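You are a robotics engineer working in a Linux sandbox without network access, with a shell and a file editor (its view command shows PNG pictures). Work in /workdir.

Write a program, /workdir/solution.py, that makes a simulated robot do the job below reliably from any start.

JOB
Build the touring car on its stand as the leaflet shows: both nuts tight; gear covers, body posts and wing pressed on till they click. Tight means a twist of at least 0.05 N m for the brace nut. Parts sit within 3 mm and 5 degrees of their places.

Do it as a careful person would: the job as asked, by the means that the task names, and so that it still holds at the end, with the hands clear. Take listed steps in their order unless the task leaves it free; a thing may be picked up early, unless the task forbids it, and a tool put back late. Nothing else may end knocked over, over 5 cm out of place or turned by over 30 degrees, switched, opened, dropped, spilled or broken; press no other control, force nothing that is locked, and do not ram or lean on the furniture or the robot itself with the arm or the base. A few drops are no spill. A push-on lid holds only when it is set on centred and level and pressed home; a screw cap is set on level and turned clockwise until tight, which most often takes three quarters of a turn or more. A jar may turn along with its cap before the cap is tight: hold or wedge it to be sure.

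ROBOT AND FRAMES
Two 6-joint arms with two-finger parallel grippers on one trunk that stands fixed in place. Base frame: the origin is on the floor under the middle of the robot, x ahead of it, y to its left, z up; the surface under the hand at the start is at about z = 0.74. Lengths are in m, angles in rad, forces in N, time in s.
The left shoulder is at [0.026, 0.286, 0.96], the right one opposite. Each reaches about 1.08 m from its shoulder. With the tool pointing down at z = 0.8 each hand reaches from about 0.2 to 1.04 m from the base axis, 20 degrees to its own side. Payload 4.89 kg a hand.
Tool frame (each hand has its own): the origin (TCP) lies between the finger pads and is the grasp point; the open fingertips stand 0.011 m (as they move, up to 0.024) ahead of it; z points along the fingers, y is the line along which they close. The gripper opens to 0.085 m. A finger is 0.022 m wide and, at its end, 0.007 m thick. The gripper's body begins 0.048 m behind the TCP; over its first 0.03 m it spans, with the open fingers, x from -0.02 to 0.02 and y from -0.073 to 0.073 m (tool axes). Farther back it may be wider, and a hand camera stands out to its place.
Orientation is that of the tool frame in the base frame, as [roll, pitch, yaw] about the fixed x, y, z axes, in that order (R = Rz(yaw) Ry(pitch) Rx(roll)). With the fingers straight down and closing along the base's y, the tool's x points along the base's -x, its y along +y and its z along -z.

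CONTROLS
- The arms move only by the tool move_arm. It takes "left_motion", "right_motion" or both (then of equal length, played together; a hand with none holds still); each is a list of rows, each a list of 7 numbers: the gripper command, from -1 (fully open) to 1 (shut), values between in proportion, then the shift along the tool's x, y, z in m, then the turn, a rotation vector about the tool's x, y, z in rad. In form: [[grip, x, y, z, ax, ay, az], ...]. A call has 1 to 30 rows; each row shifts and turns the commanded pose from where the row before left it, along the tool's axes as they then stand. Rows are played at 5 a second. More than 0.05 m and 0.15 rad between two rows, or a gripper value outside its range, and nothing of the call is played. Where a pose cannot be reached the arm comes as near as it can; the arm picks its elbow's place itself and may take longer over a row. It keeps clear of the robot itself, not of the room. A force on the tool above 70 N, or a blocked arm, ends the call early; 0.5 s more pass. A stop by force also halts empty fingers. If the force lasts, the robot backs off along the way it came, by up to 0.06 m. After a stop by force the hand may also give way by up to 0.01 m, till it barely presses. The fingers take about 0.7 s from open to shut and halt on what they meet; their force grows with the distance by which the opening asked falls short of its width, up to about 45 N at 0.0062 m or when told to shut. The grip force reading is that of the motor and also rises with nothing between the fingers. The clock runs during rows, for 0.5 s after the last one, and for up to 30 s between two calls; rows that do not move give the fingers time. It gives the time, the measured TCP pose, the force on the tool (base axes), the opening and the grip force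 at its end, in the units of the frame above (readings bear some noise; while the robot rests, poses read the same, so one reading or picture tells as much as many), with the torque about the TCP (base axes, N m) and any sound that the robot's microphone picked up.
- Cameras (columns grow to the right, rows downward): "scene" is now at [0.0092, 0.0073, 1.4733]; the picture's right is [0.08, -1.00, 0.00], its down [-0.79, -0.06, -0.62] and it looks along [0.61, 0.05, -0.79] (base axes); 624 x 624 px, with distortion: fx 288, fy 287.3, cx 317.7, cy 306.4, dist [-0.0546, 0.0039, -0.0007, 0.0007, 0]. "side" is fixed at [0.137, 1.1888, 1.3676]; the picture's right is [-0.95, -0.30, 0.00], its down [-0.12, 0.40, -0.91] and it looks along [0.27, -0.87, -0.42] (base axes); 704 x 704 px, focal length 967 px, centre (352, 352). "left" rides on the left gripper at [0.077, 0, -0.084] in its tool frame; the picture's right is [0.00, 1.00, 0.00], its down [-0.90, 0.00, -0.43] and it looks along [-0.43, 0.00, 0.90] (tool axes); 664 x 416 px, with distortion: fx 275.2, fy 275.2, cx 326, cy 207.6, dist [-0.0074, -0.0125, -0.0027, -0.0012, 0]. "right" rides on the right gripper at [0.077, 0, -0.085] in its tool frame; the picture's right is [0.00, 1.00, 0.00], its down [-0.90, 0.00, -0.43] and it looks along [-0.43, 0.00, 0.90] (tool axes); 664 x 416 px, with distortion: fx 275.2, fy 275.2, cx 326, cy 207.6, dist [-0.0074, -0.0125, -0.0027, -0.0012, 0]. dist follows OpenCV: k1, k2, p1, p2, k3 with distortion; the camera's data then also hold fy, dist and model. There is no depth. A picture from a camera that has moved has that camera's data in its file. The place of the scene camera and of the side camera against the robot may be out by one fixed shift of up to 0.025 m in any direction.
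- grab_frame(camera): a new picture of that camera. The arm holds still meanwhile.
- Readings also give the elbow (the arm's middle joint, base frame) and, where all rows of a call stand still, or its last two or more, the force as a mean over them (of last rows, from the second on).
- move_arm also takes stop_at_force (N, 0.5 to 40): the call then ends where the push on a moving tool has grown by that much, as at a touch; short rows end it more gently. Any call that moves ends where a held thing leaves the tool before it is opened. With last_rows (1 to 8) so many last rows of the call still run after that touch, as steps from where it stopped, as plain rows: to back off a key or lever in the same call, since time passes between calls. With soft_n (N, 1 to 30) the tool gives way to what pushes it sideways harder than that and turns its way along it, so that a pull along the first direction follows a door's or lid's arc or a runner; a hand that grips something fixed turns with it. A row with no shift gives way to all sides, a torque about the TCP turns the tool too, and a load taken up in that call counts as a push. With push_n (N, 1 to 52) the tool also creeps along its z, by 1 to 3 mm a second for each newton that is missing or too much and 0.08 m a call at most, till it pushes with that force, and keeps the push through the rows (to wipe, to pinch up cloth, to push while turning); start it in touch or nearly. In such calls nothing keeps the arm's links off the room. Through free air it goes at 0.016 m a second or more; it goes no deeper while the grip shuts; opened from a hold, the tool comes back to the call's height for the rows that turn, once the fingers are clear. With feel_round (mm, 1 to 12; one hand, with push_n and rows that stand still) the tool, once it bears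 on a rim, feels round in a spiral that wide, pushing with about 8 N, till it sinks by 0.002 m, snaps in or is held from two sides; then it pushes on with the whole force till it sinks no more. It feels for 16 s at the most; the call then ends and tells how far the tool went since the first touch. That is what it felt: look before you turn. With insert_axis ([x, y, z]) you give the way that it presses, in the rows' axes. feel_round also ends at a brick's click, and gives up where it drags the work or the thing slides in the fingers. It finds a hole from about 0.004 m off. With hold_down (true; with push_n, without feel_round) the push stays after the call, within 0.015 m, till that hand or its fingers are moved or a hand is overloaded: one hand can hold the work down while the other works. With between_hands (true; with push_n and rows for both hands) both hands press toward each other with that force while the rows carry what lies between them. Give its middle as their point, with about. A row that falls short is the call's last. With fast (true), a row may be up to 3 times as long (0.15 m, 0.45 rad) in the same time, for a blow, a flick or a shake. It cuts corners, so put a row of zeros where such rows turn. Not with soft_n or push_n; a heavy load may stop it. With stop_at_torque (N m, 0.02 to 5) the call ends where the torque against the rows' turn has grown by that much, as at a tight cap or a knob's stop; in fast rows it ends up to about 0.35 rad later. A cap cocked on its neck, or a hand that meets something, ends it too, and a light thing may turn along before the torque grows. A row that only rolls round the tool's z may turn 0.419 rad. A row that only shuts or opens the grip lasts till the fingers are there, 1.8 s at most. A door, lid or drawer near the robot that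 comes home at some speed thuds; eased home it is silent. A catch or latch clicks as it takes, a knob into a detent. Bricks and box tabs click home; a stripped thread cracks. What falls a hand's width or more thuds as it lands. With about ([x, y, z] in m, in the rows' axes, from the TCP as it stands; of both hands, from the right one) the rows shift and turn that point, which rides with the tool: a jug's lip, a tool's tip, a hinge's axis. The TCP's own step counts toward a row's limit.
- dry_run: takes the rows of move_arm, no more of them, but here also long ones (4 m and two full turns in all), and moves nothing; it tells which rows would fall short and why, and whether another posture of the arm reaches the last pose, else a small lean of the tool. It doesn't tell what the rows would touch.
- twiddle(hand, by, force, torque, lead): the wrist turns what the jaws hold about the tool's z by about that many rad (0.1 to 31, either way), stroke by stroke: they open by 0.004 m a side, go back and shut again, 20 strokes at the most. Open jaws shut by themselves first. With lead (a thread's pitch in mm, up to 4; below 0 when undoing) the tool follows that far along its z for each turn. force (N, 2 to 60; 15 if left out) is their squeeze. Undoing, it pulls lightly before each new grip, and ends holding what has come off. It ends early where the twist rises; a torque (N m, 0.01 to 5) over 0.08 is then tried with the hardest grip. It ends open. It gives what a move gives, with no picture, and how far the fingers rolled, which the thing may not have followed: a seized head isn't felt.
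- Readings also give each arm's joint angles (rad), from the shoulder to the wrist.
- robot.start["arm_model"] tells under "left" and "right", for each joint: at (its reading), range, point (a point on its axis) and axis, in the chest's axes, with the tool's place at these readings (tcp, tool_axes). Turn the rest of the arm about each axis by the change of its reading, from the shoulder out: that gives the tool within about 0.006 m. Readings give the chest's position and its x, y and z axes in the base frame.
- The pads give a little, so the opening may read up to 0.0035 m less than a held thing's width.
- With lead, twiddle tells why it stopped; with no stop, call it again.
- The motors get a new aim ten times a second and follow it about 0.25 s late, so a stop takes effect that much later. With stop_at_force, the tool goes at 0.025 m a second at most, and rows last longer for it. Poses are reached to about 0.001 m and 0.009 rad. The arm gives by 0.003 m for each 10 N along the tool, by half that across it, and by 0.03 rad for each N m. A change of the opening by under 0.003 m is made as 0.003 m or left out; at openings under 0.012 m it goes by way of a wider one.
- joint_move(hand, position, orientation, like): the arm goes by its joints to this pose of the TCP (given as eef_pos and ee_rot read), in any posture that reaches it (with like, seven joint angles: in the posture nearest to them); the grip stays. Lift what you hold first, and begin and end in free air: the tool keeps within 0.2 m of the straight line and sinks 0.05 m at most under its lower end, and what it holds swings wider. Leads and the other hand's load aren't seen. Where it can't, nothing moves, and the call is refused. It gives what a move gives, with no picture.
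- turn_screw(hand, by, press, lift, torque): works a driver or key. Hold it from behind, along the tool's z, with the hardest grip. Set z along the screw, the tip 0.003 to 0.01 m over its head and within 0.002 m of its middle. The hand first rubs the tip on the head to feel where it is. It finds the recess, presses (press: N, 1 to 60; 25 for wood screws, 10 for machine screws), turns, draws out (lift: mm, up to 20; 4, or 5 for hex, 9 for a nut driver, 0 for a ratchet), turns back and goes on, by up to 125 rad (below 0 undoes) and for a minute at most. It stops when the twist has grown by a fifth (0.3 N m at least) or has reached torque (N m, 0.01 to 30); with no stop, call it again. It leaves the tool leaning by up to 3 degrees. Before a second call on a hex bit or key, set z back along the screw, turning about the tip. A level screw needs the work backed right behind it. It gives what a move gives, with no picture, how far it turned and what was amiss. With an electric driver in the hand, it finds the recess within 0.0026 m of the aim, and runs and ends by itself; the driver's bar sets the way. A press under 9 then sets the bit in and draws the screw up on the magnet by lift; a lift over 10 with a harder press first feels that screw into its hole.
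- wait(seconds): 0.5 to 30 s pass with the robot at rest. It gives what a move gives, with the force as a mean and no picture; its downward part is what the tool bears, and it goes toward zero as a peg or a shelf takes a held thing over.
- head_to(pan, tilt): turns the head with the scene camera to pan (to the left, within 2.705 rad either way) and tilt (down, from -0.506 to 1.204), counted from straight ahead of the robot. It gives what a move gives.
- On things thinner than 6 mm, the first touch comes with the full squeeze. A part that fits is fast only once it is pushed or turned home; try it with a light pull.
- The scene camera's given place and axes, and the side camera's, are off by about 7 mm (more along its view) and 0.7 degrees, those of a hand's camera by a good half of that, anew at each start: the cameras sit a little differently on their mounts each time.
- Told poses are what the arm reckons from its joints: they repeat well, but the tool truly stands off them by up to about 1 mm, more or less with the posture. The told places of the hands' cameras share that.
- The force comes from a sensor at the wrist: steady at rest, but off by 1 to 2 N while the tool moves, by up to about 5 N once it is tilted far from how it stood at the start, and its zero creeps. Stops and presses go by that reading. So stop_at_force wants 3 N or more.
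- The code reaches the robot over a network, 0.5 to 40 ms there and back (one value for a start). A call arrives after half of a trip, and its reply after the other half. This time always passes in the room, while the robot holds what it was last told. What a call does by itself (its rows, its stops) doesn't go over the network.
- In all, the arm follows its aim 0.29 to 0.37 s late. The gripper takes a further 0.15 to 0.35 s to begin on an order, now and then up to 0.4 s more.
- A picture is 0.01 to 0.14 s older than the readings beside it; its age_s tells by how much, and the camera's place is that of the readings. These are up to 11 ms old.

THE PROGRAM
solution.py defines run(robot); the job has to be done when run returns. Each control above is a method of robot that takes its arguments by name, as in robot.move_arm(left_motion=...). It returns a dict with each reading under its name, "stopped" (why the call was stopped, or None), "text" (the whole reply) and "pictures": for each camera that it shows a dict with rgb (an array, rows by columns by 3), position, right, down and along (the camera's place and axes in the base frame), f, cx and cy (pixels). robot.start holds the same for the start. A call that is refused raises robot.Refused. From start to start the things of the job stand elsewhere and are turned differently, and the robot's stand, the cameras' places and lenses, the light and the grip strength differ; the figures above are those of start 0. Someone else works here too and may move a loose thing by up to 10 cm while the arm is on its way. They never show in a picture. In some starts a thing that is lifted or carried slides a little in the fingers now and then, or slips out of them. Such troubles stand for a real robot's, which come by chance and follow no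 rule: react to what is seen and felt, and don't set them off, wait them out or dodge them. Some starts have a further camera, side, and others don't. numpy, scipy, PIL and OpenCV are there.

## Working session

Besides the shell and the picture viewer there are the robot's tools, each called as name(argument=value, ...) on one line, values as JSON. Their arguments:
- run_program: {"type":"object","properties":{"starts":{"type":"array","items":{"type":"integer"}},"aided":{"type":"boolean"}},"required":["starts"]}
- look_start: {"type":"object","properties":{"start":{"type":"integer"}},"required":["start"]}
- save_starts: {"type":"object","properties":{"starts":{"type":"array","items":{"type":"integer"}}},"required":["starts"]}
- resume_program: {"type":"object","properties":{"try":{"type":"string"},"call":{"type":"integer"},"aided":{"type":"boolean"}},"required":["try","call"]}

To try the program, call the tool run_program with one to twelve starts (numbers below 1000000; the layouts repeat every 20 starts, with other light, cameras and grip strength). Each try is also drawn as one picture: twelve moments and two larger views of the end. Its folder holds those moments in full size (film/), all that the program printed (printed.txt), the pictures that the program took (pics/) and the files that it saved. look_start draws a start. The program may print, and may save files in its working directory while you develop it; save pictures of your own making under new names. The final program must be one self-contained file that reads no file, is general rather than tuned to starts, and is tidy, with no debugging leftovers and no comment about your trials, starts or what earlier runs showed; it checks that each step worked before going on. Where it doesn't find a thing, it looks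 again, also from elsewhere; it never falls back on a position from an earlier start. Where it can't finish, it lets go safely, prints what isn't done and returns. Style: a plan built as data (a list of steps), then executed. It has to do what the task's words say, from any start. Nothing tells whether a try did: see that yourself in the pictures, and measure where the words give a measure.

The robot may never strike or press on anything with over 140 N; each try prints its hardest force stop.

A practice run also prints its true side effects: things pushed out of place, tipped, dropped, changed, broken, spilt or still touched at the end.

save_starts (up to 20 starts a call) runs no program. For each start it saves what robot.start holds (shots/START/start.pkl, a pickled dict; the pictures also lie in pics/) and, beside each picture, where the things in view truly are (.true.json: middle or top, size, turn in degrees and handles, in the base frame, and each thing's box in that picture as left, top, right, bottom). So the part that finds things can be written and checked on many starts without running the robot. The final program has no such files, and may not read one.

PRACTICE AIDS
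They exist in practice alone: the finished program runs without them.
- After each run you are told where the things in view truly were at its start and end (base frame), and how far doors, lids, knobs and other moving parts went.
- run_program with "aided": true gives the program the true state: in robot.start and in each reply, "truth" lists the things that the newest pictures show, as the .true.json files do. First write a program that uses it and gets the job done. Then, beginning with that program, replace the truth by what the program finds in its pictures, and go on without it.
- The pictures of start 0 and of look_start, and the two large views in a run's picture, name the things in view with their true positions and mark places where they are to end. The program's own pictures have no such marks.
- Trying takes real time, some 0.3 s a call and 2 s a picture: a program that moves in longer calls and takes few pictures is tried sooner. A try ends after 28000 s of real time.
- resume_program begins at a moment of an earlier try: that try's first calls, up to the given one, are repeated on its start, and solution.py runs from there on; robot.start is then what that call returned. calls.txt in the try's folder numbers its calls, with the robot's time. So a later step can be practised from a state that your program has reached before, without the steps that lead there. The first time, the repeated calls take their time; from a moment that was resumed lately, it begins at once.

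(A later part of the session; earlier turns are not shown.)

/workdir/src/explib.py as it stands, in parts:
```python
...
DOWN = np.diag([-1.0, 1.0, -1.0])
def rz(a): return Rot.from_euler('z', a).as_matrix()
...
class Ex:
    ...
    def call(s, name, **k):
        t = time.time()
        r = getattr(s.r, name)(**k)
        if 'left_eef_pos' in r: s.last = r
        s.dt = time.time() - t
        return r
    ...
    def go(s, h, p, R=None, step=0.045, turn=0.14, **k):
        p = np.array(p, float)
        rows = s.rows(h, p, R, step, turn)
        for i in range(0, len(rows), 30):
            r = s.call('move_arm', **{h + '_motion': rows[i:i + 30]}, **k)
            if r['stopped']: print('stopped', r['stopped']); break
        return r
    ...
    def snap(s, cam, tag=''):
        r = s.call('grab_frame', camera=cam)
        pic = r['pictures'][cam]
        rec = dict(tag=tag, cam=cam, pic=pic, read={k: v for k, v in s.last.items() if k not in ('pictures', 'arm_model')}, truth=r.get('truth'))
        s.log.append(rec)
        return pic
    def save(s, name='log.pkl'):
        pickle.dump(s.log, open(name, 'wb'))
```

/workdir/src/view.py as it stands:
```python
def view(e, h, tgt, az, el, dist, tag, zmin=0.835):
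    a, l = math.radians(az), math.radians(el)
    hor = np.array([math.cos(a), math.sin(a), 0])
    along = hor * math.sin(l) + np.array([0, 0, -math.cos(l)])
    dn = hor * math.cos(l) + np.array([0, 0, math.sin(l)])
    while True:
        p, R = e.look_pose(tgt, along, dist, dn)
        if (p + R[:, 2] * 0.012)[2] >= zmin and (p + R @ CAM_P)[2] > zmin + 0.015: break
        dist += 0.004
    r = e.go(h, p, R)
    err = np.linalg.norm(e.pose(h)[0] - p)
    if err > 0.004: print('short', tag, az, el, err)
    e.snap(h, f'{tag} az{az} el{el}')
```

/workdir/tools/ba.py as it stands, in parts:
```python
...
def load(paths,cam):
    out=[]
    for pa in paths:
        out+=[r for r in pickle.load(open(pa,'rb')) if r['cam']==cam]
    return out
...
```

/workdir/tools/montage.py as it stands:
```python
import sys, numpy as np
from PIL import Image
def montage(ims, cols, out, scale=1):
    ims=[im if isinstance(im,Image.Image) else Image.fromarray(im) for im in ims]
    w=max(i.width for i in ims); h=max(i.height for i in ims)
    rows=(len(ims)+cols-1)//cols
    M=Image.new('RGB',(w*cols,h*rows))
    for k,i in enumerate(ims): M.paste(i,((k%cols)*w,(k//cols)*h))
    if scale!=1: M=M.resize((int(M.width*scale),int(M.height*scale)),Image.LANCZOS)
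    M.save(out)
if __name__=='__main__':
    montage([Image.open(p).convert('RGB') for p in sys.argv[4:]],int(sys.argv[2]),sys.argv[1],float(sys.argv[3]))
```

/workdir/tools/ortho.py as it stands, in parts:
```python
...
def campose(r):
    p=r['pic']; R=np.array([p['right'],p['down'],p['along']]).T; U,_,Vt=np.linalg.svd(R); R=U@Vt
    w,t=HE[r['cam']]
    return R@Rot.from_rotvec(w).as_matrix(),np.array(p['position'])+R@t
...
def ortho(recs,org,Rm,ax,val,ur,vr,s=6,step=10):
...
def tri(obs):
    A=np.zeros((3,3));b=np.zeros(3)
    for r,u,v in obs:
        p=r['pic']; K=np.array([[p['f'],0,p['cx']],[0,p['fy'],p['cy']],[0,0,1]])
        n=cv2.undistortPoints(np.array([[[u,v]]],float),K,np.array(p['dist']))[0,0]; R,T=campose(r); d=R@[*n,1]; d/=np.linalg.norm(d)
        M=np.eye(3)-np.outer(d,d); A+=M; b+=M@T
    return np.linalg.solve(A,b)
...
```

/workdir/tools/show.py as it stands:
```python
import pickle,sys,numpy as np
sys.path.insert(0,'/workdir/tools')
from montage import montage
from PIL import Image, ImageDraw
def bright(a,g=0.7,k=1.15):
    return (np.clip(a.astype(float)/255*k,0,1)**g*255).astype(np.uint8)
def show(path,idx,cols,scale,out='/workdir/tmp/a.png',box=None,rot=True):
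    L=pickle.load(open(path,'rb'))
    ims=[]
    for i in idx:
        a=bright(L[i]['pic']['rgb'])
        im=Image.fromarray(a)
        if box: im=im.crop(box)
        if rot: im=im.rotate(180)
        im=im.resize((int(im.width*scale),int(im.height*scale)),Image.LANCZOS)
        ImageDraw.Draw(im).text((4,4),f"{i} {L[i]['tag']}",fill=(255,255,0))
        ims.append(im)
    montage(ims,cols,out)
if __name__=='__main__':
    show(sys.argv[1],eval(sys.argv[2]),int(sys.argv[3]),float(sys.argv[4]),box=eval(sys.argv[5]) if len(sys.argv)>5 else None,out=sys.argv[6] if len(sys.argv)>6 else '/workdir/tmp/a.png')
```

View /workdir/tmp/a.png

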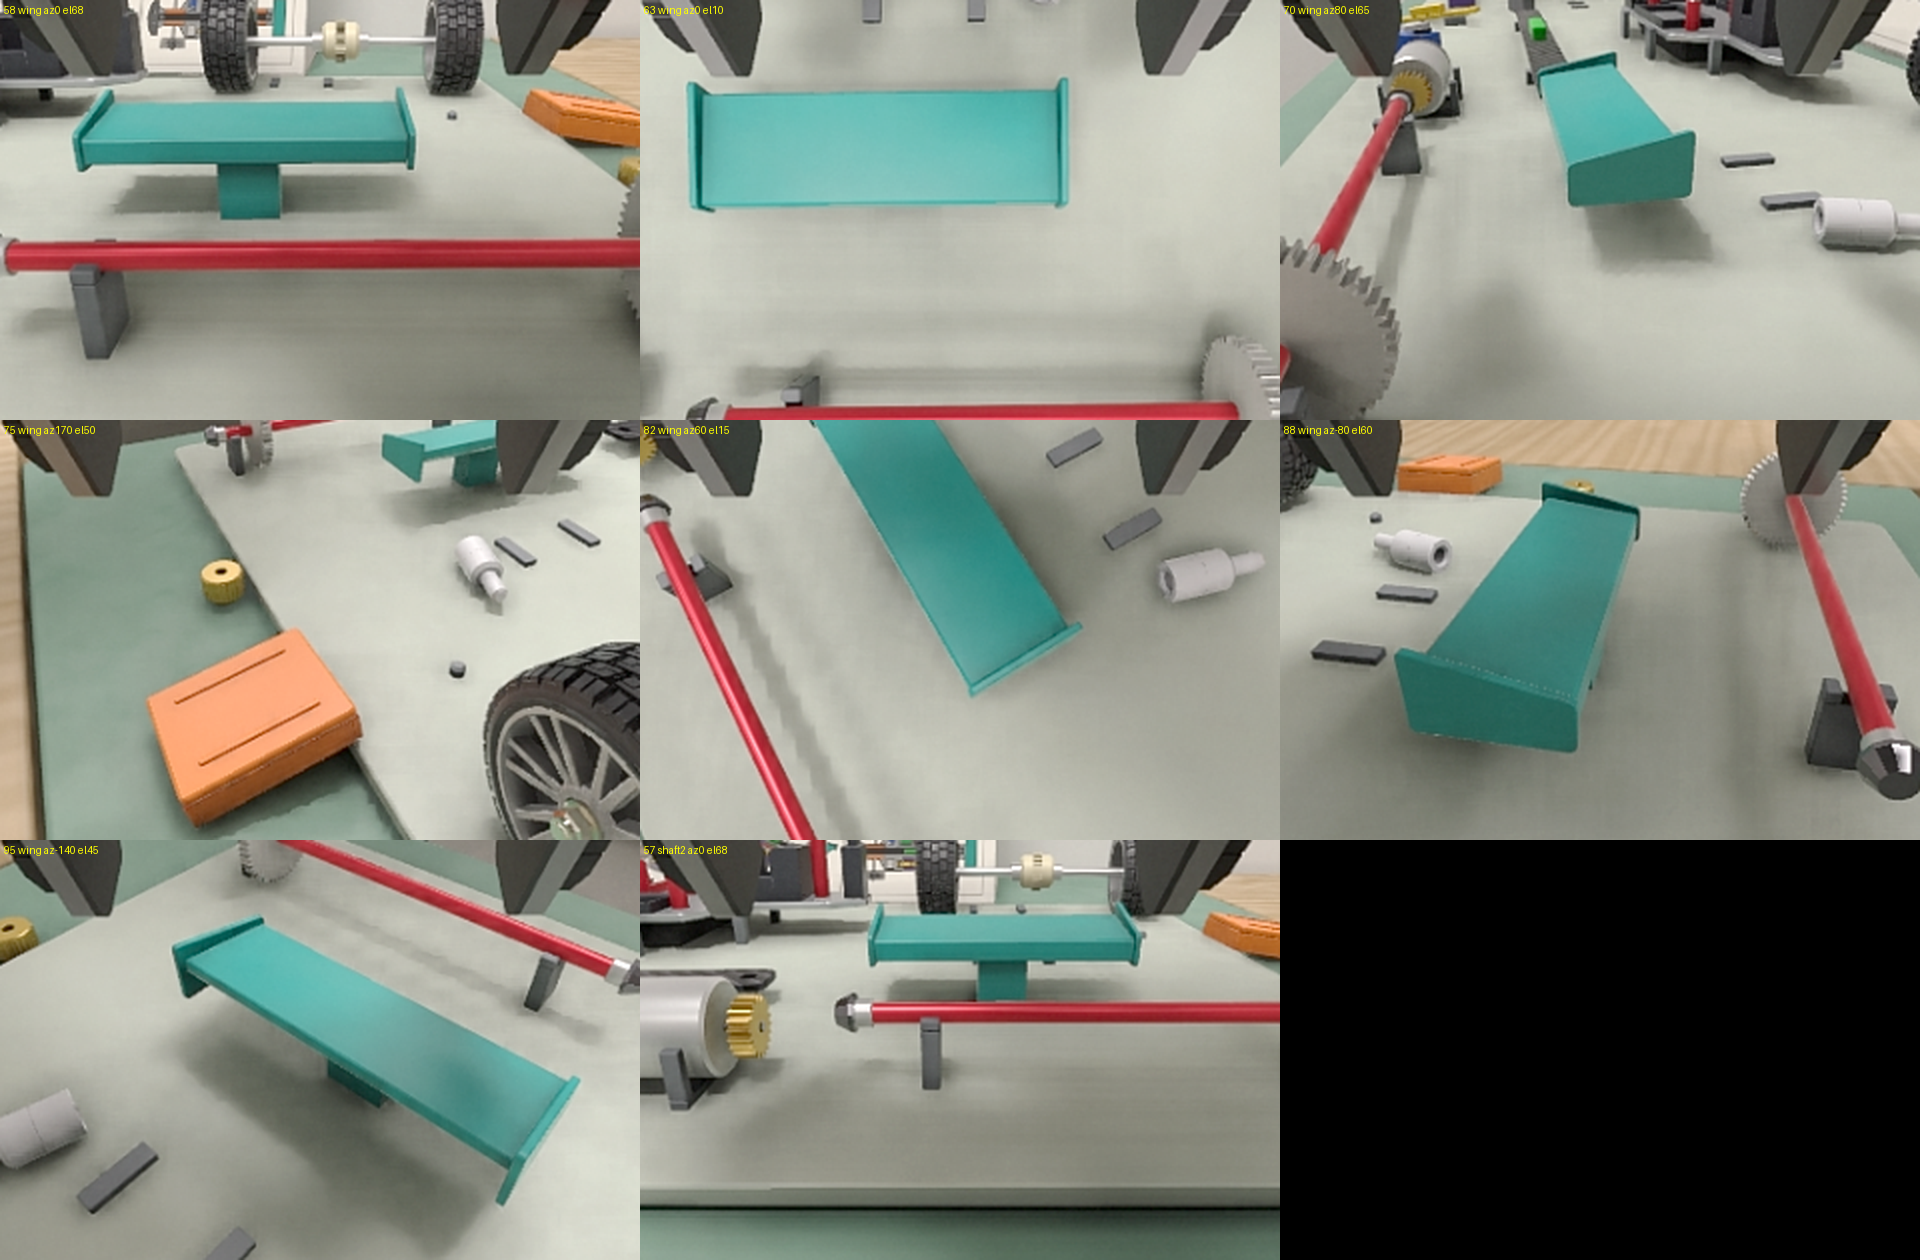

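```bash
cd /workdir; python3 - <<'E'
import sys; sys.path.insert(0,'tools')
from ortho import *
def T(n,*o): print(n,(tri([(L5[i],486-x/2-.5,300-y/2-.5) for i,x,y in o])*1e3).round(1))
T('L top rear',(58,105,90),(63,48,83),(70,334,54),(88,117,230),(95,579,240))
T('L bot front',(58,77,170),(88,297,331))
T('L top front',(58,74,138),(63,52,209),(88,297,288))
T('L bot rear',(88,132,311),(95,503,364))
T('R top rear',(58,404,89),(63,428,78),(70,416,131),(82,442,209),(95,172,107))
T('R top front',(58,417,138),(63,428,207),(70,288,166),(82,332,276))
T('R bot front',(58,414,169),(70,289,206))
T('R bot rear',(70,412,196),(95,184,158))
T('foot L',(58,221,218),(57,338,161))
T('foot R',(58,281,218),(57,386,161))
def onz(i,x,y,z):
    r=L5[i];p=r['pic']; K=np.array([[p['f'],0,p['cx']],[0,p['fy'],p['cy']],[0,0,1]])
    n=cv2.undistortPoints(np.array([[[486-x/2-.5,300-y/2-.5]]],float),K,np.array(p['dist']))[0,0]; R,T=campose(r); d=R@[*n,1]
    return ((T+d*(z-T[2])/d[2])*1e3).round(1)
print(onz(58,221,218,.748),onz(58,281,218,.748),onz(95,384,266,.748),onz(95,329,235,.748))
T('blade L front top',(58,84,142),(63,62,207))
T('blade L rear top',(58,113,103),(63,60,94),(95,571,245))
E
```

```text
L top rear [ 567.2 -290.9  788.2]
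L bot front [ 539.2 -290.2  767.4]
L top front [ 539.1 -290.8  777.2]
L bot rear [ 571.3 -290.6  766.5]
R top rear [ 571.3 -390.5  784.3]
R top front [ 538.9 -390.3  777.4]
R bot front [ 539.2 -390.5  767.1]
R bot rear [ 572.  -389.7  766.4]
foot L [ 541.3 -331.3  751.5]
foot R [ 541.2 -349.9  751.5]
[ 546.8 -330.6  748. ] [ 546.5 -350.   748. ] [ 554.3 -330.6  748. ] [ 555.5 -349.3  748. ]
blade L front top [ 539.7 -293.4  776.3]
blade L rear top [ 561.5 -294.2  787.7]
```

```bash
cd /workdir; cat > src/e4.py <<'E'
def run(robot):
    e = Ex(robot)
    c = np.array([0.55, -0.1, 1.0])
    e.go('right', c, DOWN)
    e.go('left', [0.55, 0.25, 1.05], DOWN @ rz(math.radians(90)))
    def still(h, g, n=3):
        e.grip[h] = g
        r = e.call('move_arm', **{h + '_motion': [[g, 0, 0, 0, 0, 0, 0]] * n})
        print(h, g, r[h + '_opening'], r[h + '_grip_force'], r['clock'], r[h + '_eef_pos'])
        return r
    for yaw in (90, 45, 0, -90):
        e.go('right', c, rz(math.radians(yaw)) @ DOWN)
        for g in ((-1, -0.5, 0, 0.3, 0.6, 0.8, 1) if yaw == 90 else (-1, 0.3, 1)):
            still('right', g)
            if yaw == 90: e.snap('right', f'own {g}')
            for el, dz, d in ((90, 0.02, 0.17), (90, 0.10, 0.24), (115, 0.02, 0.18)) if g in (-1, 0.3, 1) else ((90, 0.02, 0.17),):
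                view(e, 'left', c + [0, 0, dz], -90, el, d, f'grip {g} yaw {yaw}')
                e.log.pop(); still('left', -1, 2); e.snap('left', f'grip {g} yaw {yaw} el {el}')
    e.go('right', c, DOWN)
    print('fine steps')
    def cam():
        p = e.snap('right', 'fine'); print('   ', p['position'], p['along'], p['right'], e.last['right_eef_pos'], e.last['right_ee_rot'], e.last['right_joint angles'])
    cam()
    for k in range(2): still('right', 1); cam()
    for d in (0.0002, 0.0002, 0.0005, -0.0005, 0.001, -0.001, 0.01, -0.01):
        r = e.call('move_arm', right_motion=[[1, d, 0, 0, 0, 0, 0]] + [[1, 0, 0, 0, 0, 0, 0]] * 2); print(d); cam()
    for d in (0.002, 0.002, -0.004, 0.02):
        r = e.call('move_arm', right_motion=[[1, 0, 0, 0, d, 0, 0]] + [[1, 0, 0, 0, 0, 0, 0]] * 2); print('rx', d); cam()
    print(r['text'])
    e.save()
E
cat src/explib.py src/view.py src/e4.py > solution.py
```

```text
(no output)
```

run_program(starts=[16])

```text
start 16: the program ran to its end; ended at 169 s after 219 calls; force stops 0; side effects: none; picture: runs/006_start16/film.png
truly, at the start (base frame, m): drive battery middle [0.485, 0.182, 0.757], turned -90.0 degrees; battery brace middle [0.459, 0.048, 0.758], turned 153.0 degrees; receiver middle [0.757, -0.11, 0.756], turned -153.0 degrees; steering servo middle [0.462, -0.093, 0.764], turned 80.0 degrees; speed control middle [0.731, 0.085, 0.758], turned -7.0 degrees; drive motor middle [0.484, -0.241, 0.765], turned -90.0 degrees; wheel axle middle [0.673, 0.229, 0.778], turned -89.0 degrees; wheel axle middle [0.731, -0.375, 0.778], turned -2.0 degrees; drive shaft middle [0.484, -0.376, 0.769], turned -90.0 degrees; top deck middle [0.552, -0.108, 0.762], turned -90.0 degrees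; foam bumper middle [0.55, 0.124, 0.756], turned 0.0 degrees; brace nut middle [0.534, 0.249, 0.754], turned 101.0 degrees; brace nut middle [0.581, -0.484, 0.746], turned 30.0 degrees; gear cover middle [0.787, 0.237, 0.753], turned -165.0 degrees; gear cover middle [0.653, -0.497, 0.751], turned 92.0 degrees; body post middle [0.479, 0.246, 0.754], turned 70.0 degrees
truly, at the end (base frame, m): drive battery middle [0.485, 0.182, 0.757], turned -90.0 degrees; battery brace middle [0.459, 0.048, 0.758], turned 153.0 degrees; receiver middle [0.757, -0.11, 0.756], turned -153.0 degrees; steering servo middle [0.462, -0.093, 0.764], turned 80.0 degrees; speed control middle [0.731, 0.085, 0.758], turned -7.0 degrees; drive motor middle [0.484, -0.241, 0.765], turned -90.0 degrees; wheel axle middle [0.673, 0.229, 0.778], turned -89.0 degrees; wheel axle middle [0.731, -0.375, 0.778], turned -2.0 degrees; drive shaft middle [0.484, -0.376, 0.769], turned -90.0 degrees; top deck middle [0.552, -0.108, 0.762], turned -90.0 degrees; foam bumper middle [0.55, 0.124, 0.756], turned 0.0 degrees; brace nut middle [0.534, 0.249, 0.754], turned 101.0 degrees; brace nut middle [0.581, -0.484, 0.746], turned 30.0 degrees; gear cover middle [0.787, 0.237, 0.753], turned -165.0 degrees; gear cover middle [0.653, -0.497, 0.751], turned 92.0 degrees; body post middle [0.479, 0.246, 0.754], turned 70.0 degrees
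 -8.e-04] [0.5497, -0.1, 0.9999] [-3.14, -0.002, -3.14] [0.347, 0.239, 0.0, 1.672, 1.908, 1.571, 0.346]
0.001
    [ 0.4721 -0.1009  1.0848] [ 4.291e-01  3.000e-04 -9.033e-01] [-2.2e-03  1.0e+00 -7.0e-04] [0.5486, -0.1006, 0.9999] [-3.14, -0.002, -3.14] [0.347, 0.236, 0.0, 1.676, 1.909, 1.571, 0.346]
-0.001
    [ 0.4734 -0.1001  1.0849] [ 4.290e-01 -2.000e-04 -9.033e-01] [-0.0019  1.     -0.0011] [0.55, -0.0998, 0.9999] [-3.14, -0.002, -3.14] [0.347, 0.239, 0.0, 1.672, 1.908, 1.571, 0.346]
0.01
    [ 0.463  -0.1003  1.0848] [ 4.291e-01  2.000e-04 -9.033e-01] [-2.e-03  1.e+00 -7.e-04] [0.5393, -0.1007, 0.9998] [-3.14, -0.002, -3.14] [0.353, 0.218, 0.0, 1.698, 1.915, 1.571, 0.351]
-0.01
    [ 0.4731 -0.1008  1.0848] [ 0.4288 -0.     -0.9034] [-0.002  1.    -0.001] [0.5497, -0.1007, 0.9997] [-3.14, -0.002, -3.14] [0.347, 0.237, 0.0, 1.674, 1.909, 1.571, 0.344]
rx 0.002
    [ 0.4731 -0.1008  1.0848] [ 0.4288 -0.     -0.9034] [-1.9e-03  1.0e+00 -9.0e-04] [0.5497, -0.1007, 0.9997] [-3.14, -0.002, -3.14] [0.347, 0.237, 0.0, 1.674, 1.909, 1.571, 0.346]
rx 0.002
    [ 0.4731 -0.1008  1.0848] [ 0.4288 -0.     -0.9034] [-2.e-03  1.e+00 -9.e-04] [0.5496, -0.1007, 0.9997] [-3.14, -0.002, -3.14] [0.347, 0.237, 0.0, 1.674, 1.909, 1.571, 0.346]
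rx -0.004
    [ 0.4731 -0.1008  1.0848] [ 0.4288 -0.     -0.9034] [-2.e-03  1.e+00 -9.e-04] [0.5497, -0.1007, 0.9997] [-3.14, -0.002, -3.14] [0.347, 0.237, 0.0, 1.674, 1.909, 1.571, 0.346]
rx 0.02
    [ 0.4735 -0.0989  1.0849] [ 0.4257 -0.0153 -0.9047] [-0.0022  0.9998 -0.0179] [0.5497, -0.1005, 0.9996] [-3.122, -0.005, -3.14] [0.354, 0.244, 0.0, 1.663, 1.895, 1.587, 0.351]
clock: 169.0
left_eef_pos: [0.5499, -0.0213, 1.0203]
left_ee_rot: [-3.042, 1.562, 1.67]
left_ft_force: [0.4, 3.5, 2.3]
left_mean force: [0.27, 3.71, 2.23]
left_wrist_torque: [0.04, -0.08, -0.12]
left_opening: 0.0851
left_grip_force: 0.0
left_joint angles: [0.131, 0.792, 0.0, 1.806, 4.105, 0.131, -0.063]
left_elbow: [0.359, 0.3741, 1.258]
right_eef_pos: [0.5497, -0.1005, 0.9996]
right_ee_rot: [-3.122, -0.005, -3.14]
right_ft_force: [-0.3, 0.2, 0.0]
right_mean force: [-0.37, 0.09, -0.19]
right_wrist_torque: [-0.04, -0.05, -0.01]
right_opening: 0.0
right_grip_force: 18.0
right_joint angles: [0.354, 0.244, 0.0, 1.663, 1.895, 1.587, 0.351]
right_elbow: [0.154, -0.378, 1.3719]
right joints allow a turn about the tool's z of: [2.618, -3.316]
chest position: [-0.0, 0.0, 0.96]
chest axes: [[1.0, 0.0, 0.0], [0.0, 1.0, 0.0], [0.0, 0.0, 1.0]]
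head pan, tilt: [-0.206, 1.018]
```

```bash
cd /workdir; grep -v '^left' runs/006_start16/printed.txt | head -60; python3 - <<'E'
import pickle
L=pickle.load(open('runs/006_start16/log.pkl','rb'))
print([(i,r['tag']) for i,r in enumerate(L)])
E
```

```text
right -1 0.0851 0.1 9.9 [0.5512, -0.0997, 0.9999]
right -0.5 0.064 0.1 20.5 [0.5509, -0.0999, 1.0002]
right 0 0.0422 0.0 25.0 [0.5508, -0.0998, 1.0003]
right 0.3 0.03 0.0 28.8 [0.5508, -0.0998, 1.0003]
right 0.6 0.017 0.1 37.6 [0.5507, -0.0995, 1.0003]
right 0.8 0.0085 0.0 41.7 [0.5506, -0.0995, 1.0003]
right 1 0.0 19.6 45.3 [0.5507, -0.0995, 1.0003]
right -1 0.0847 0.1 56.3 [0.5503, -0.1004, 1.0005]
right 0.3 0.0296 0.2 66.3 [0.5499, -0.1002, 1.0003]
right 1 0.0 20.7 75.9 [0.5498, -0.1, 1.0003]
right -1 0.0851 0.1 88.0 [0.5498, -0.0999, 0.9997]
right 0.3 0.0303 0.1 97.8 [0.5499, -0.1002, 0.9997]
right 1 0.0 18.7 107.6 [0.5499, -0.1001, 0.9998]
right -1 0.0851 0.1 120.7 [0.5501, -0.0999, 1.0]
right 0.3 0.0292 0.1 130.3 [0.5501, -0.0997, 1.0]
right 1 0.0 17.9 140.3 [0.5501, -0.1001, 1.0001]
fine steps
    [ 0.4734 -0.1     1.0848] [ 0.4291  0.001  -0.9033] [-3.4e-03  1.0e+00 -6.0e-04] [0.5499, -0.0998, 1.0] [-3.14, -0.002, -3.138] [0.347, 0.239, 0.0, 1.672, 1.909, 1.571, 0.344]
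right 1 0.0 18.2 152.5 [0.5499, -0.0998, 1.0]
    [ 0.4734 -0.0999  1.0849] [ 4.291e-01  3.000e-04 -9.033e-01] [-1.8e-03  1.0e+00 -5.0e-04] [0.5499, -0.0998, 1.0] [-3.14, -0.002, -3.14] [0.347, 0.239, 0.0, 1.672, 1.909, 1.571, 0.346]
right 1 0.0 17.6 153.7 [0.5499, -0.0998, 1.0]
    [ 0.4734 -0.0999  1.0849] [ 4.291e-01  3.000e-04 -9.033e-01] [-1.8e-03  1.0e+00 -5.0e-04] [0.5499, -0.0998, 1.0] [-3.14, -0.002, -3.14] [0.347, 0.239, 0.0, 1.672, 1.909, 1.571, 0.346]
0.0002
    [ 0.4734 -0.0999  1.0849] [ 4.291e-01  3.000e-04 -9.033e-01] [-1.8e-03  1.0e+00 -6.0e-04] [0.5499, -0.0999, 1.0] [-3.14, -0.002, -3.14] [0.347, 0.239, 0.0, 1.672, 1.909, 1.571, 0.346]
0.0002
    [ 0.4734 -0.0999  1.0849] [ 4.291e-01  3.000e-04 -9.033e-01] [-1.8e-03  1.0e+00 -5.0e-04] [0.5499, -0.0998, 1.0] [-3.14, -0.002, -3.14] [0.347, 0.239, 0.0, 1.672, 1.909, 1.571, 0.346]
0.0005
    [ 0.4724 -0.0999  1.0849] [ 4.292e-01  1.000e-04 -9.033e-01] [-1.9e-03  1.0e+00 -8.0e-04] [0.5488, -0.0997, 1.0] [-3.14, -0.002, -3.14] [0.349, 0.237, 0.0, 1.674, 1.909, 1.571, 0.347]
-0.0005
    [ 0.4732 -0.1     1.085 ] [ 4.291e-01  2.000e-04 -9.033e-01] [-2.e-03  1.e+00 -8.e-04] [0.5497, -0.1, 0.9999] [-3.14, -0.002, -3.14] [0.347, 0.239, 0.0, 1.672, 1.908, 1.571, 0.346]
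0.001
    [ 0.4721 -0.1009  1.0848] [ 4.291e-01  3.000e-04 -9.033e-01] [-2.2e-03  1.0e+00 -7.0e-04] [0.5486, -0.1006, 0.9999] [-3.14, -0.002, -3.14] [0.347, 0.236, 0.0, 1.676, 1.909, 1.571, 0.346]
-0.001
    [ 0.4734 -0.1001  1.0849] [ 4.290e-01 -2.000e-04 -9.033e-01] [-0.0019  1.     -0.0011] [0.55, -0.0998, 0.9999] [-3.14, -0.002, -3.14] [0.347, 0.239, 0.0, 1.672, 1.908, 1.571, 0.346]
0.01
    [ 0.463  -0.1003  1.0848] [ 4.291e-01  2.000e-04 -9.033e-01] [-2.e-03  1.e+00 -7.e-04] [0.5393, -0.1007, 0.9998] [-3.14, -0.002, -3.14] [0.353, 0.218, 0.0, 1.698, 1.915, 1.571, 0.351]
-0.01
    [ 0.4731 -0.1008  1.0848] [ 0.4288 -0.     -0.9034] [-0.002  1.    -0.001] [0.5497, -0.1007, 0.9997] [-3.14, -0.002, -3.14] [0.347, 0.237, 0.0, 1.674, 1.909, 1.571, 0.344]
rx 0.002
    [ 0.4731 -0.1008  1.0848] [ 0.4288 -0.     -0.9034] [-1.9e-03  1.0e+00 -9.0e-04] [0.5497, -0.1007, 0.9997] [-3.14, -0.002, -3.14] [0.347, 0.237, 0.0, 1.674, 1.909, 1.571, 0.346]
rx 0.002
    [ 0.4731 -0.1008  1.0848] [ 0.4288 -0.     -0.9034] [-2.e-03  1.e+00 -9.e-04] [0.5496, -0.1007, 0.9997] [-3.14, -0.002, -3.14] [0.347, 0.237, 0.0, 1.674, 1.909, 1.571, 0.346]
rx -0.004
    [ 0.4731 -0.1008  1.0848] [ 0.4288 -0.     -0.9034] [-2.e-03  1.e+00 -9.e-04] [0.5497, -0.1007, 0.9997] [-3.14, -0.002, -3.14] [0.347, 0.237, 0.0, 1.674, 1.909, 1.571, 0.346]
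rx 0.02
    [ 0.4735 -0.0989  1.0849] [ 0.4257 -0.0153 -0.9047] [-0.0022  0.9998 -0.0179] [0.5497, -0.1005, 0.9996] [-3.122, -0.005, -3.14] [0.354, 0.244, 0.0, 1.663, 1.895, 1.587, 0.351]
clock: 169.0
right_eef_pos: [0.5497, -0.1005, 0.9996]
right_ee_rot: [-3.122, -0.005, -3.14]
right_ft_force: [-0.3, 0.2, 0.0]
right_mean force: [-0.37, 0.09, -0.19]
right_wrist_torque: [-0.04, -0.05, -0.01]
right_opening: 0.0
right_grip_force: 18.0
right_joint angles: [0.354, 0.244, 0.0, 1.663, 1.895, 1.587, 0.351]
right_elbow: [0.154, -0.378, 1.3719]
right joints allow a turn about the tool's z of: [2.618, -3.316]
chest position: [-0.0, 0.0, 0.96]
chest axes: [[1.0, 0.0, 0.0], [0.0, 1.0, 0.0], [0.0, 0.0, 1.0]]
head pan, tilt: [-0.206, 1.018]
[(0, 'own -1'), (1, 'grip -1 yaw 90 el 90'), (2, 'grip -1 yaw 90 el 90'), (3, 'grip -1 yaw 90 el 115'), (4, 'own -0.5'), (5, 'grip -0.5 yaw 90 el 90'), (6, 'own 0'), (7, 'grip 0 yaw 90 el 90'), (8, 'own 0.3'), (9, 'grip 0.3 yaw 90 el 90'), (10, 'grip 0.3 yaw 90 el 90'), (11, 'grip 0.3 yaw 90 el 115'), (12, 'own 0.6'), (13, 'grip 0.6 yaw 90 el 90'), (14, 'own 0.8'), (15, 'grip 0.8 yaw 90 el 90'), (16, 'own 1'), (17, 'grip 1 yaw 90 el 90'), (18, 'grip 1 yaw 90 el 90'), (19, 'grip 1 yaw 90 el 115'), (20, 'grip -1 yaw 45 el 90'), (21, 'grip -1 yaw 45 el 90'), (22, 'grip -1 yaw 45 el 115'), (23, 'grip 0.3 yaw 45 el 90'), (24, 'grip 0.3 yaw 45 el 90'), (25, 'grip 0.3 yaw 45 el 115'), (26, 'grip 1 yaw 45 el 90'), (27, 'grip 1 yaw 45 el 90'), (28, 'grip 1 yaw 45 el 115'), (29, 'grip -1 yaw 0 el 90'), (30, 'grip -1 yaw 0 el 90'), (31, 'grip -1 yaw 0 el 115'), (32, 'grip 0.3 yaw 0 el 90'), (33, 'grip 0.3 yaw 0 el 90'), (34, 'grip 0.3 yaw 0 el 115'), (35, 'grip 1 yaw 0 el 90'), (36, 'grip 1 yaw 0 el 90'), (37, 'grip 1 yaw 0 el 115'), (38, 'grip -1 yaw -90 el 90'),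 (39, 'grip -1 yaw -90 el 90'), (40, 'grip -1 yaw -90 el 115'), (41, 'grip 0.3 yaw -90 el 90'), (42, 'grip 0.3 yaw -90 el 90'), (43, 'grip 0.3 yaw -90 el 115'), (44, 'grip 1 yaw -90 el 90'), (45, 'grip 1 yaw -90 el 90'), (46, 'grip 1 yaw -90 el 115'), (47, 'fine'), (48, 'fine'), (49, 'fine'), (50, 'fine'), (51, 'fine'), (52, 'fine'), (53, 'fine'), (54, 'fine'), (55, 'fine'), (56, 'fine'), (57, 'fine'), (58, 'fine'), (59, 'fine'), (60, 'fine'), (61, 'fine')]
```

```bash
cd /workdir; python3 tools/show.py runs/006_start16/log.pkl "[1,2,9,17,29,30,39,45,23]" 3 1.0
```

```text
(no output)
```

View /workdir/tmp/a.png

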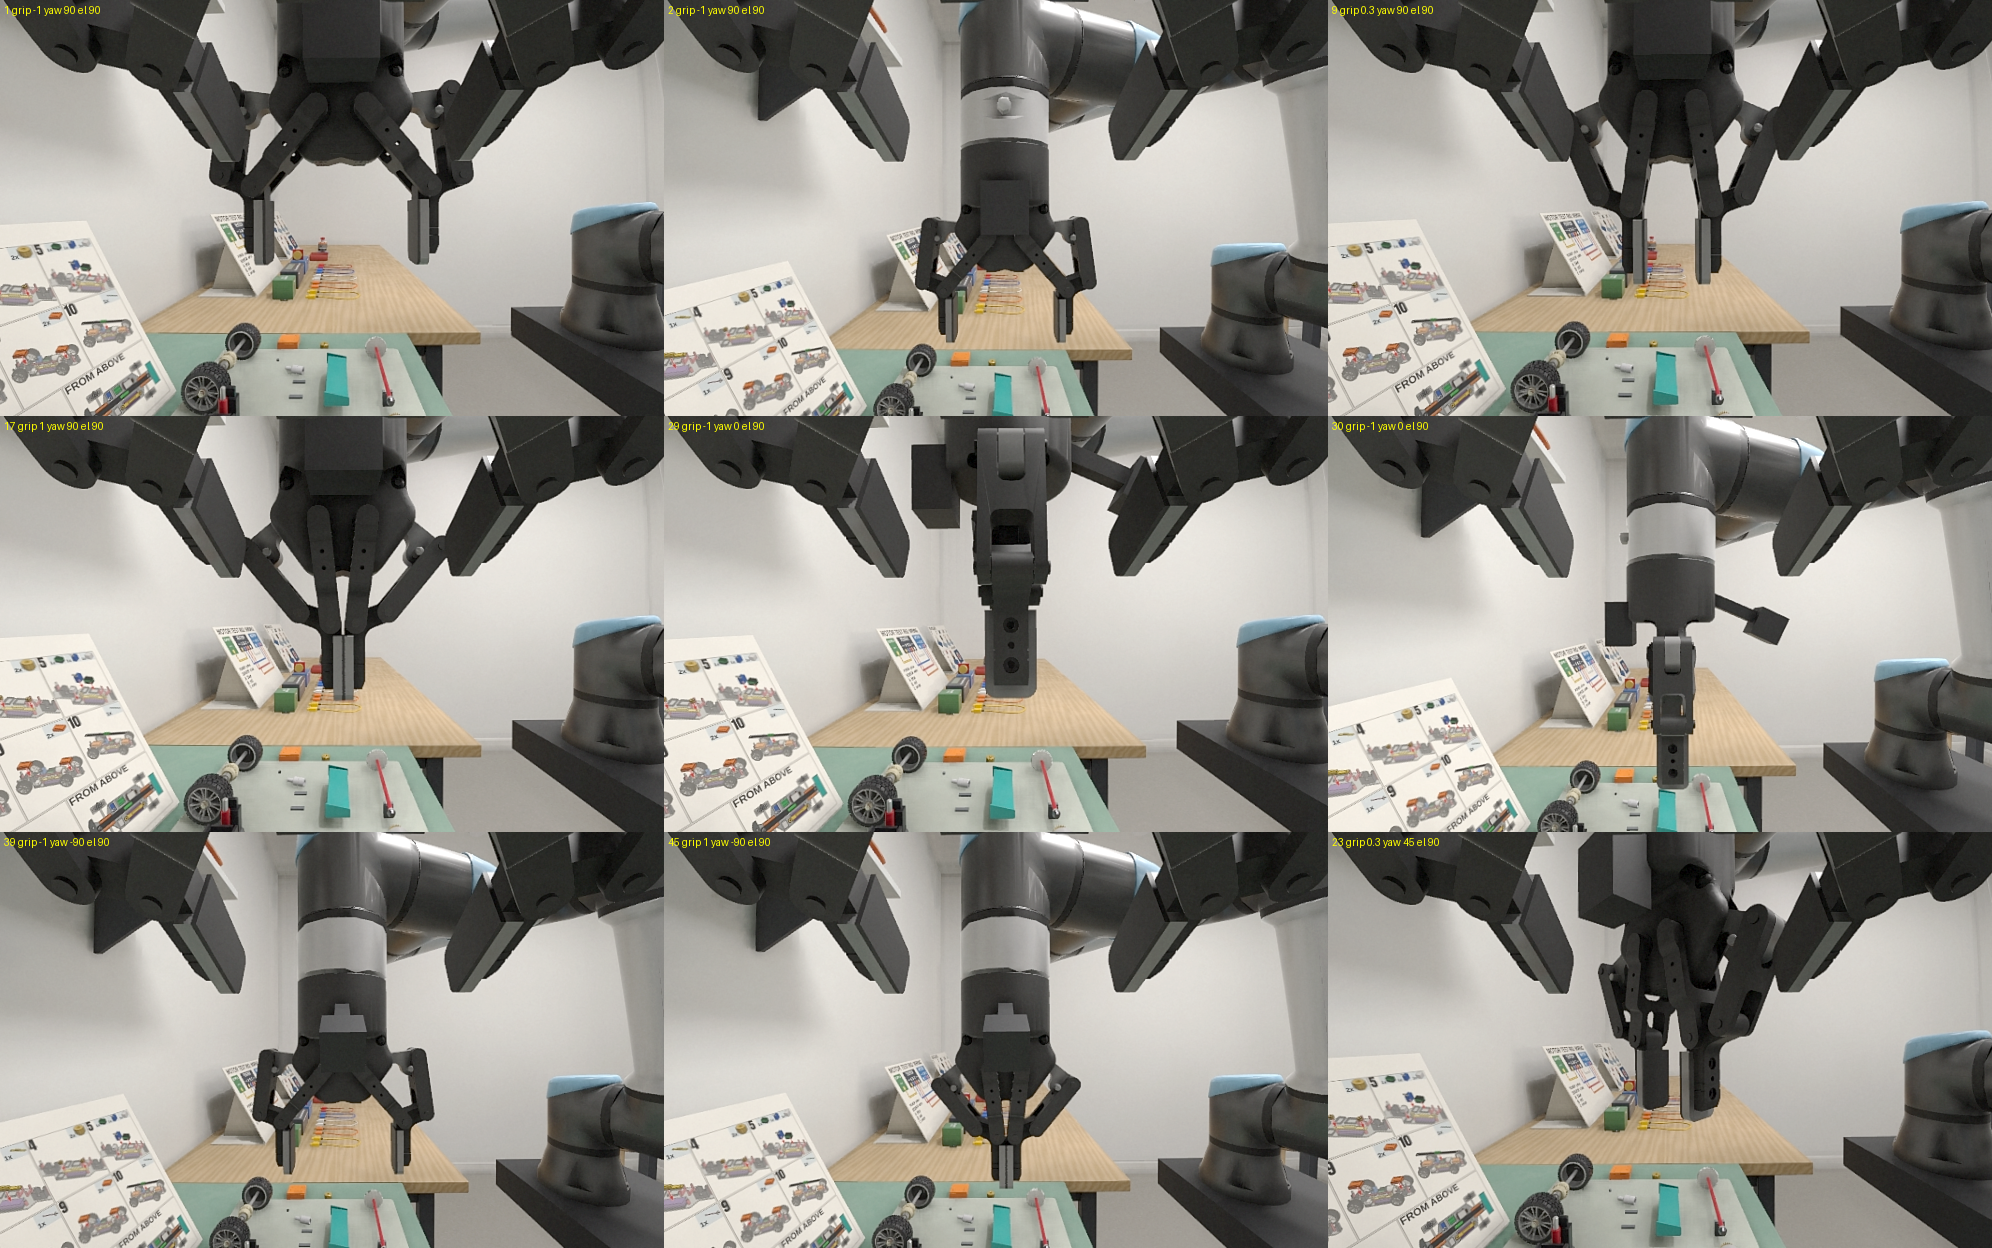

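```bash
cd /workdir; python3 - <<'E'
import sys; sys.path.insert(0,'tools')
from ortho import *
L=pickle.load(open('runs/006_start16/log.pkl','rb'))
def o(i,ax,val,ur,vr,s):
    r=L[i]; rd=r['read']; R=Rot.from_euler('xyz',rd['right_ee_rot']).as_matrix()@np.diag([1,-1,-1.]); 
    return ortho([r],np.array(rd['right_eef_pos']),R,ax,val,ur,vr,s)
ims=[o(1,'x',-11,(-80,80),(-30,90),6),o(9,'x',-11,(-80,80),(-30,90),6),o(29,'y',-50,(-80,80),(-30,90),6),o(30,'y',0,(-80,160),(0,180),4),o(2,'x',0,(-120,120),(0,180),4),o(39,'x',85,(-120,120),(0,180),4)]
montage(ims,2,'tmp/a.png')
E
```

```text
(no output)
```

View /workdir/tmp/a.png

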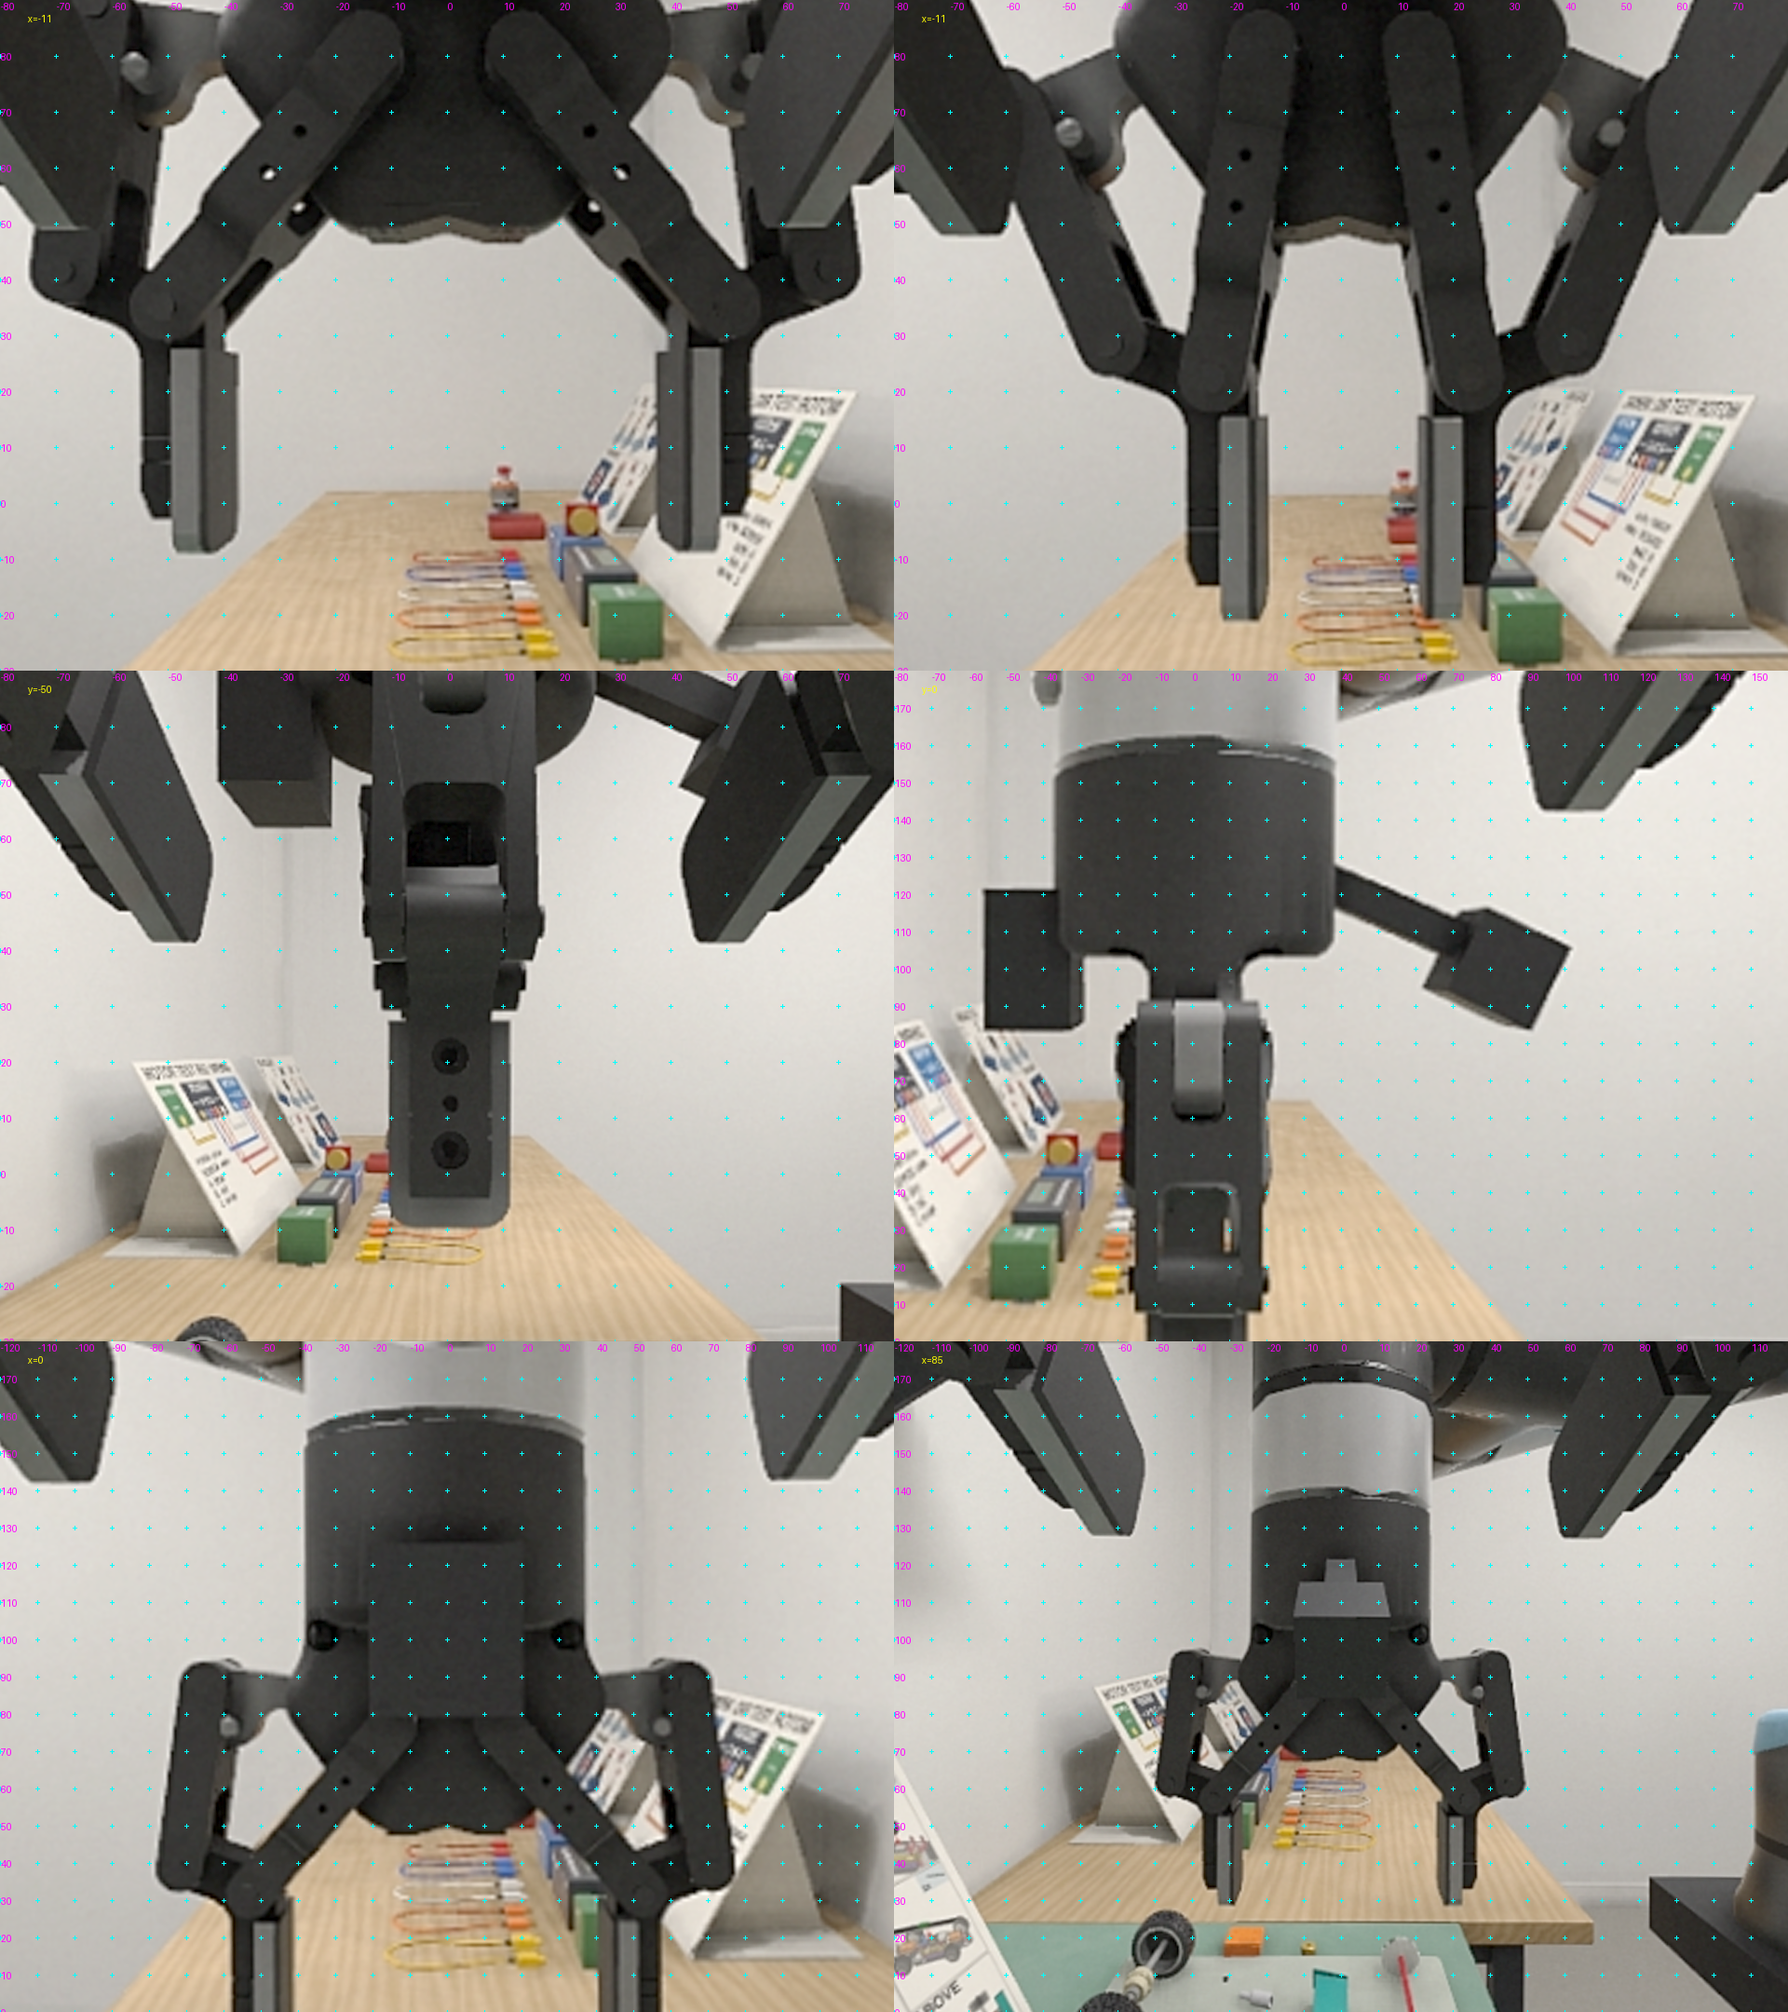

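```bash
cd /workdir; cat > src/e5.py <<'E'
def run(robot):
    e = Ex(robot)
    h = 'right'
    e.go(h, [0.70, -0.1, 0.90], DOWN)
    rng = np.random.default_rng(0)
    rec = []
    def step(d, still=1, tag=''):
        t = time.time()
        rows = [[-1, *[float(x) for x in v], 0, 0, 0] for v in np.atleast_2d(d)] + [[-1, 0, 0, 0, 0, 0, 0]] * still
        r = e.call('move_arm', right_motion=rows)
        rec.append((tag, np.atleast_2d(d).sum(0), r['right_eef_pos'], r['right_ee_rot'], r['right_joint angles'], r['clock'], time.time() - t))
    step([0, 0, 0], 3, 'zero')
    for k in range(12): step([0, 0.0002, 0], 1, 'y+')
    for k in range(12): step([0, -0.0002, 0], 1, 'y-')
    for k in range(8): step([0.0003, 0, 0], 1, 'x+')
    for k in range(8): step([-0.0003, 0, 0], 1, 'x-')
    for k in range(20): step(rng.normal(0, 0.003, 3), 1, 'rand')
    for k in range(3): step([0, 0, 0], 8, 'still')
    for k in range(4):
        step([[0, 0, 0.02 * (-1) ** k]], 1, 'z')
    for k in range(4):
        step([[0, 0, 0.002 * (-1) ** k]] * 10, 1, 'zslow')
    for k in range(6):
        step([[0, 0.01, 0], [0, -0.01, 0]], 2, 'wig')
    pickle.dump(rec, open('rec.pkl', 'wb'))
    print(robot.dry_run(right_motion=[[-1, 0.3, 0, 0, 0, 0, 0], [-1, -0.9, 0, 0, 0, 0, 0]])['text'])
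E
cat src/explib.py src/view.py src/e5.py > solution.py
```

```text
(no output)
```

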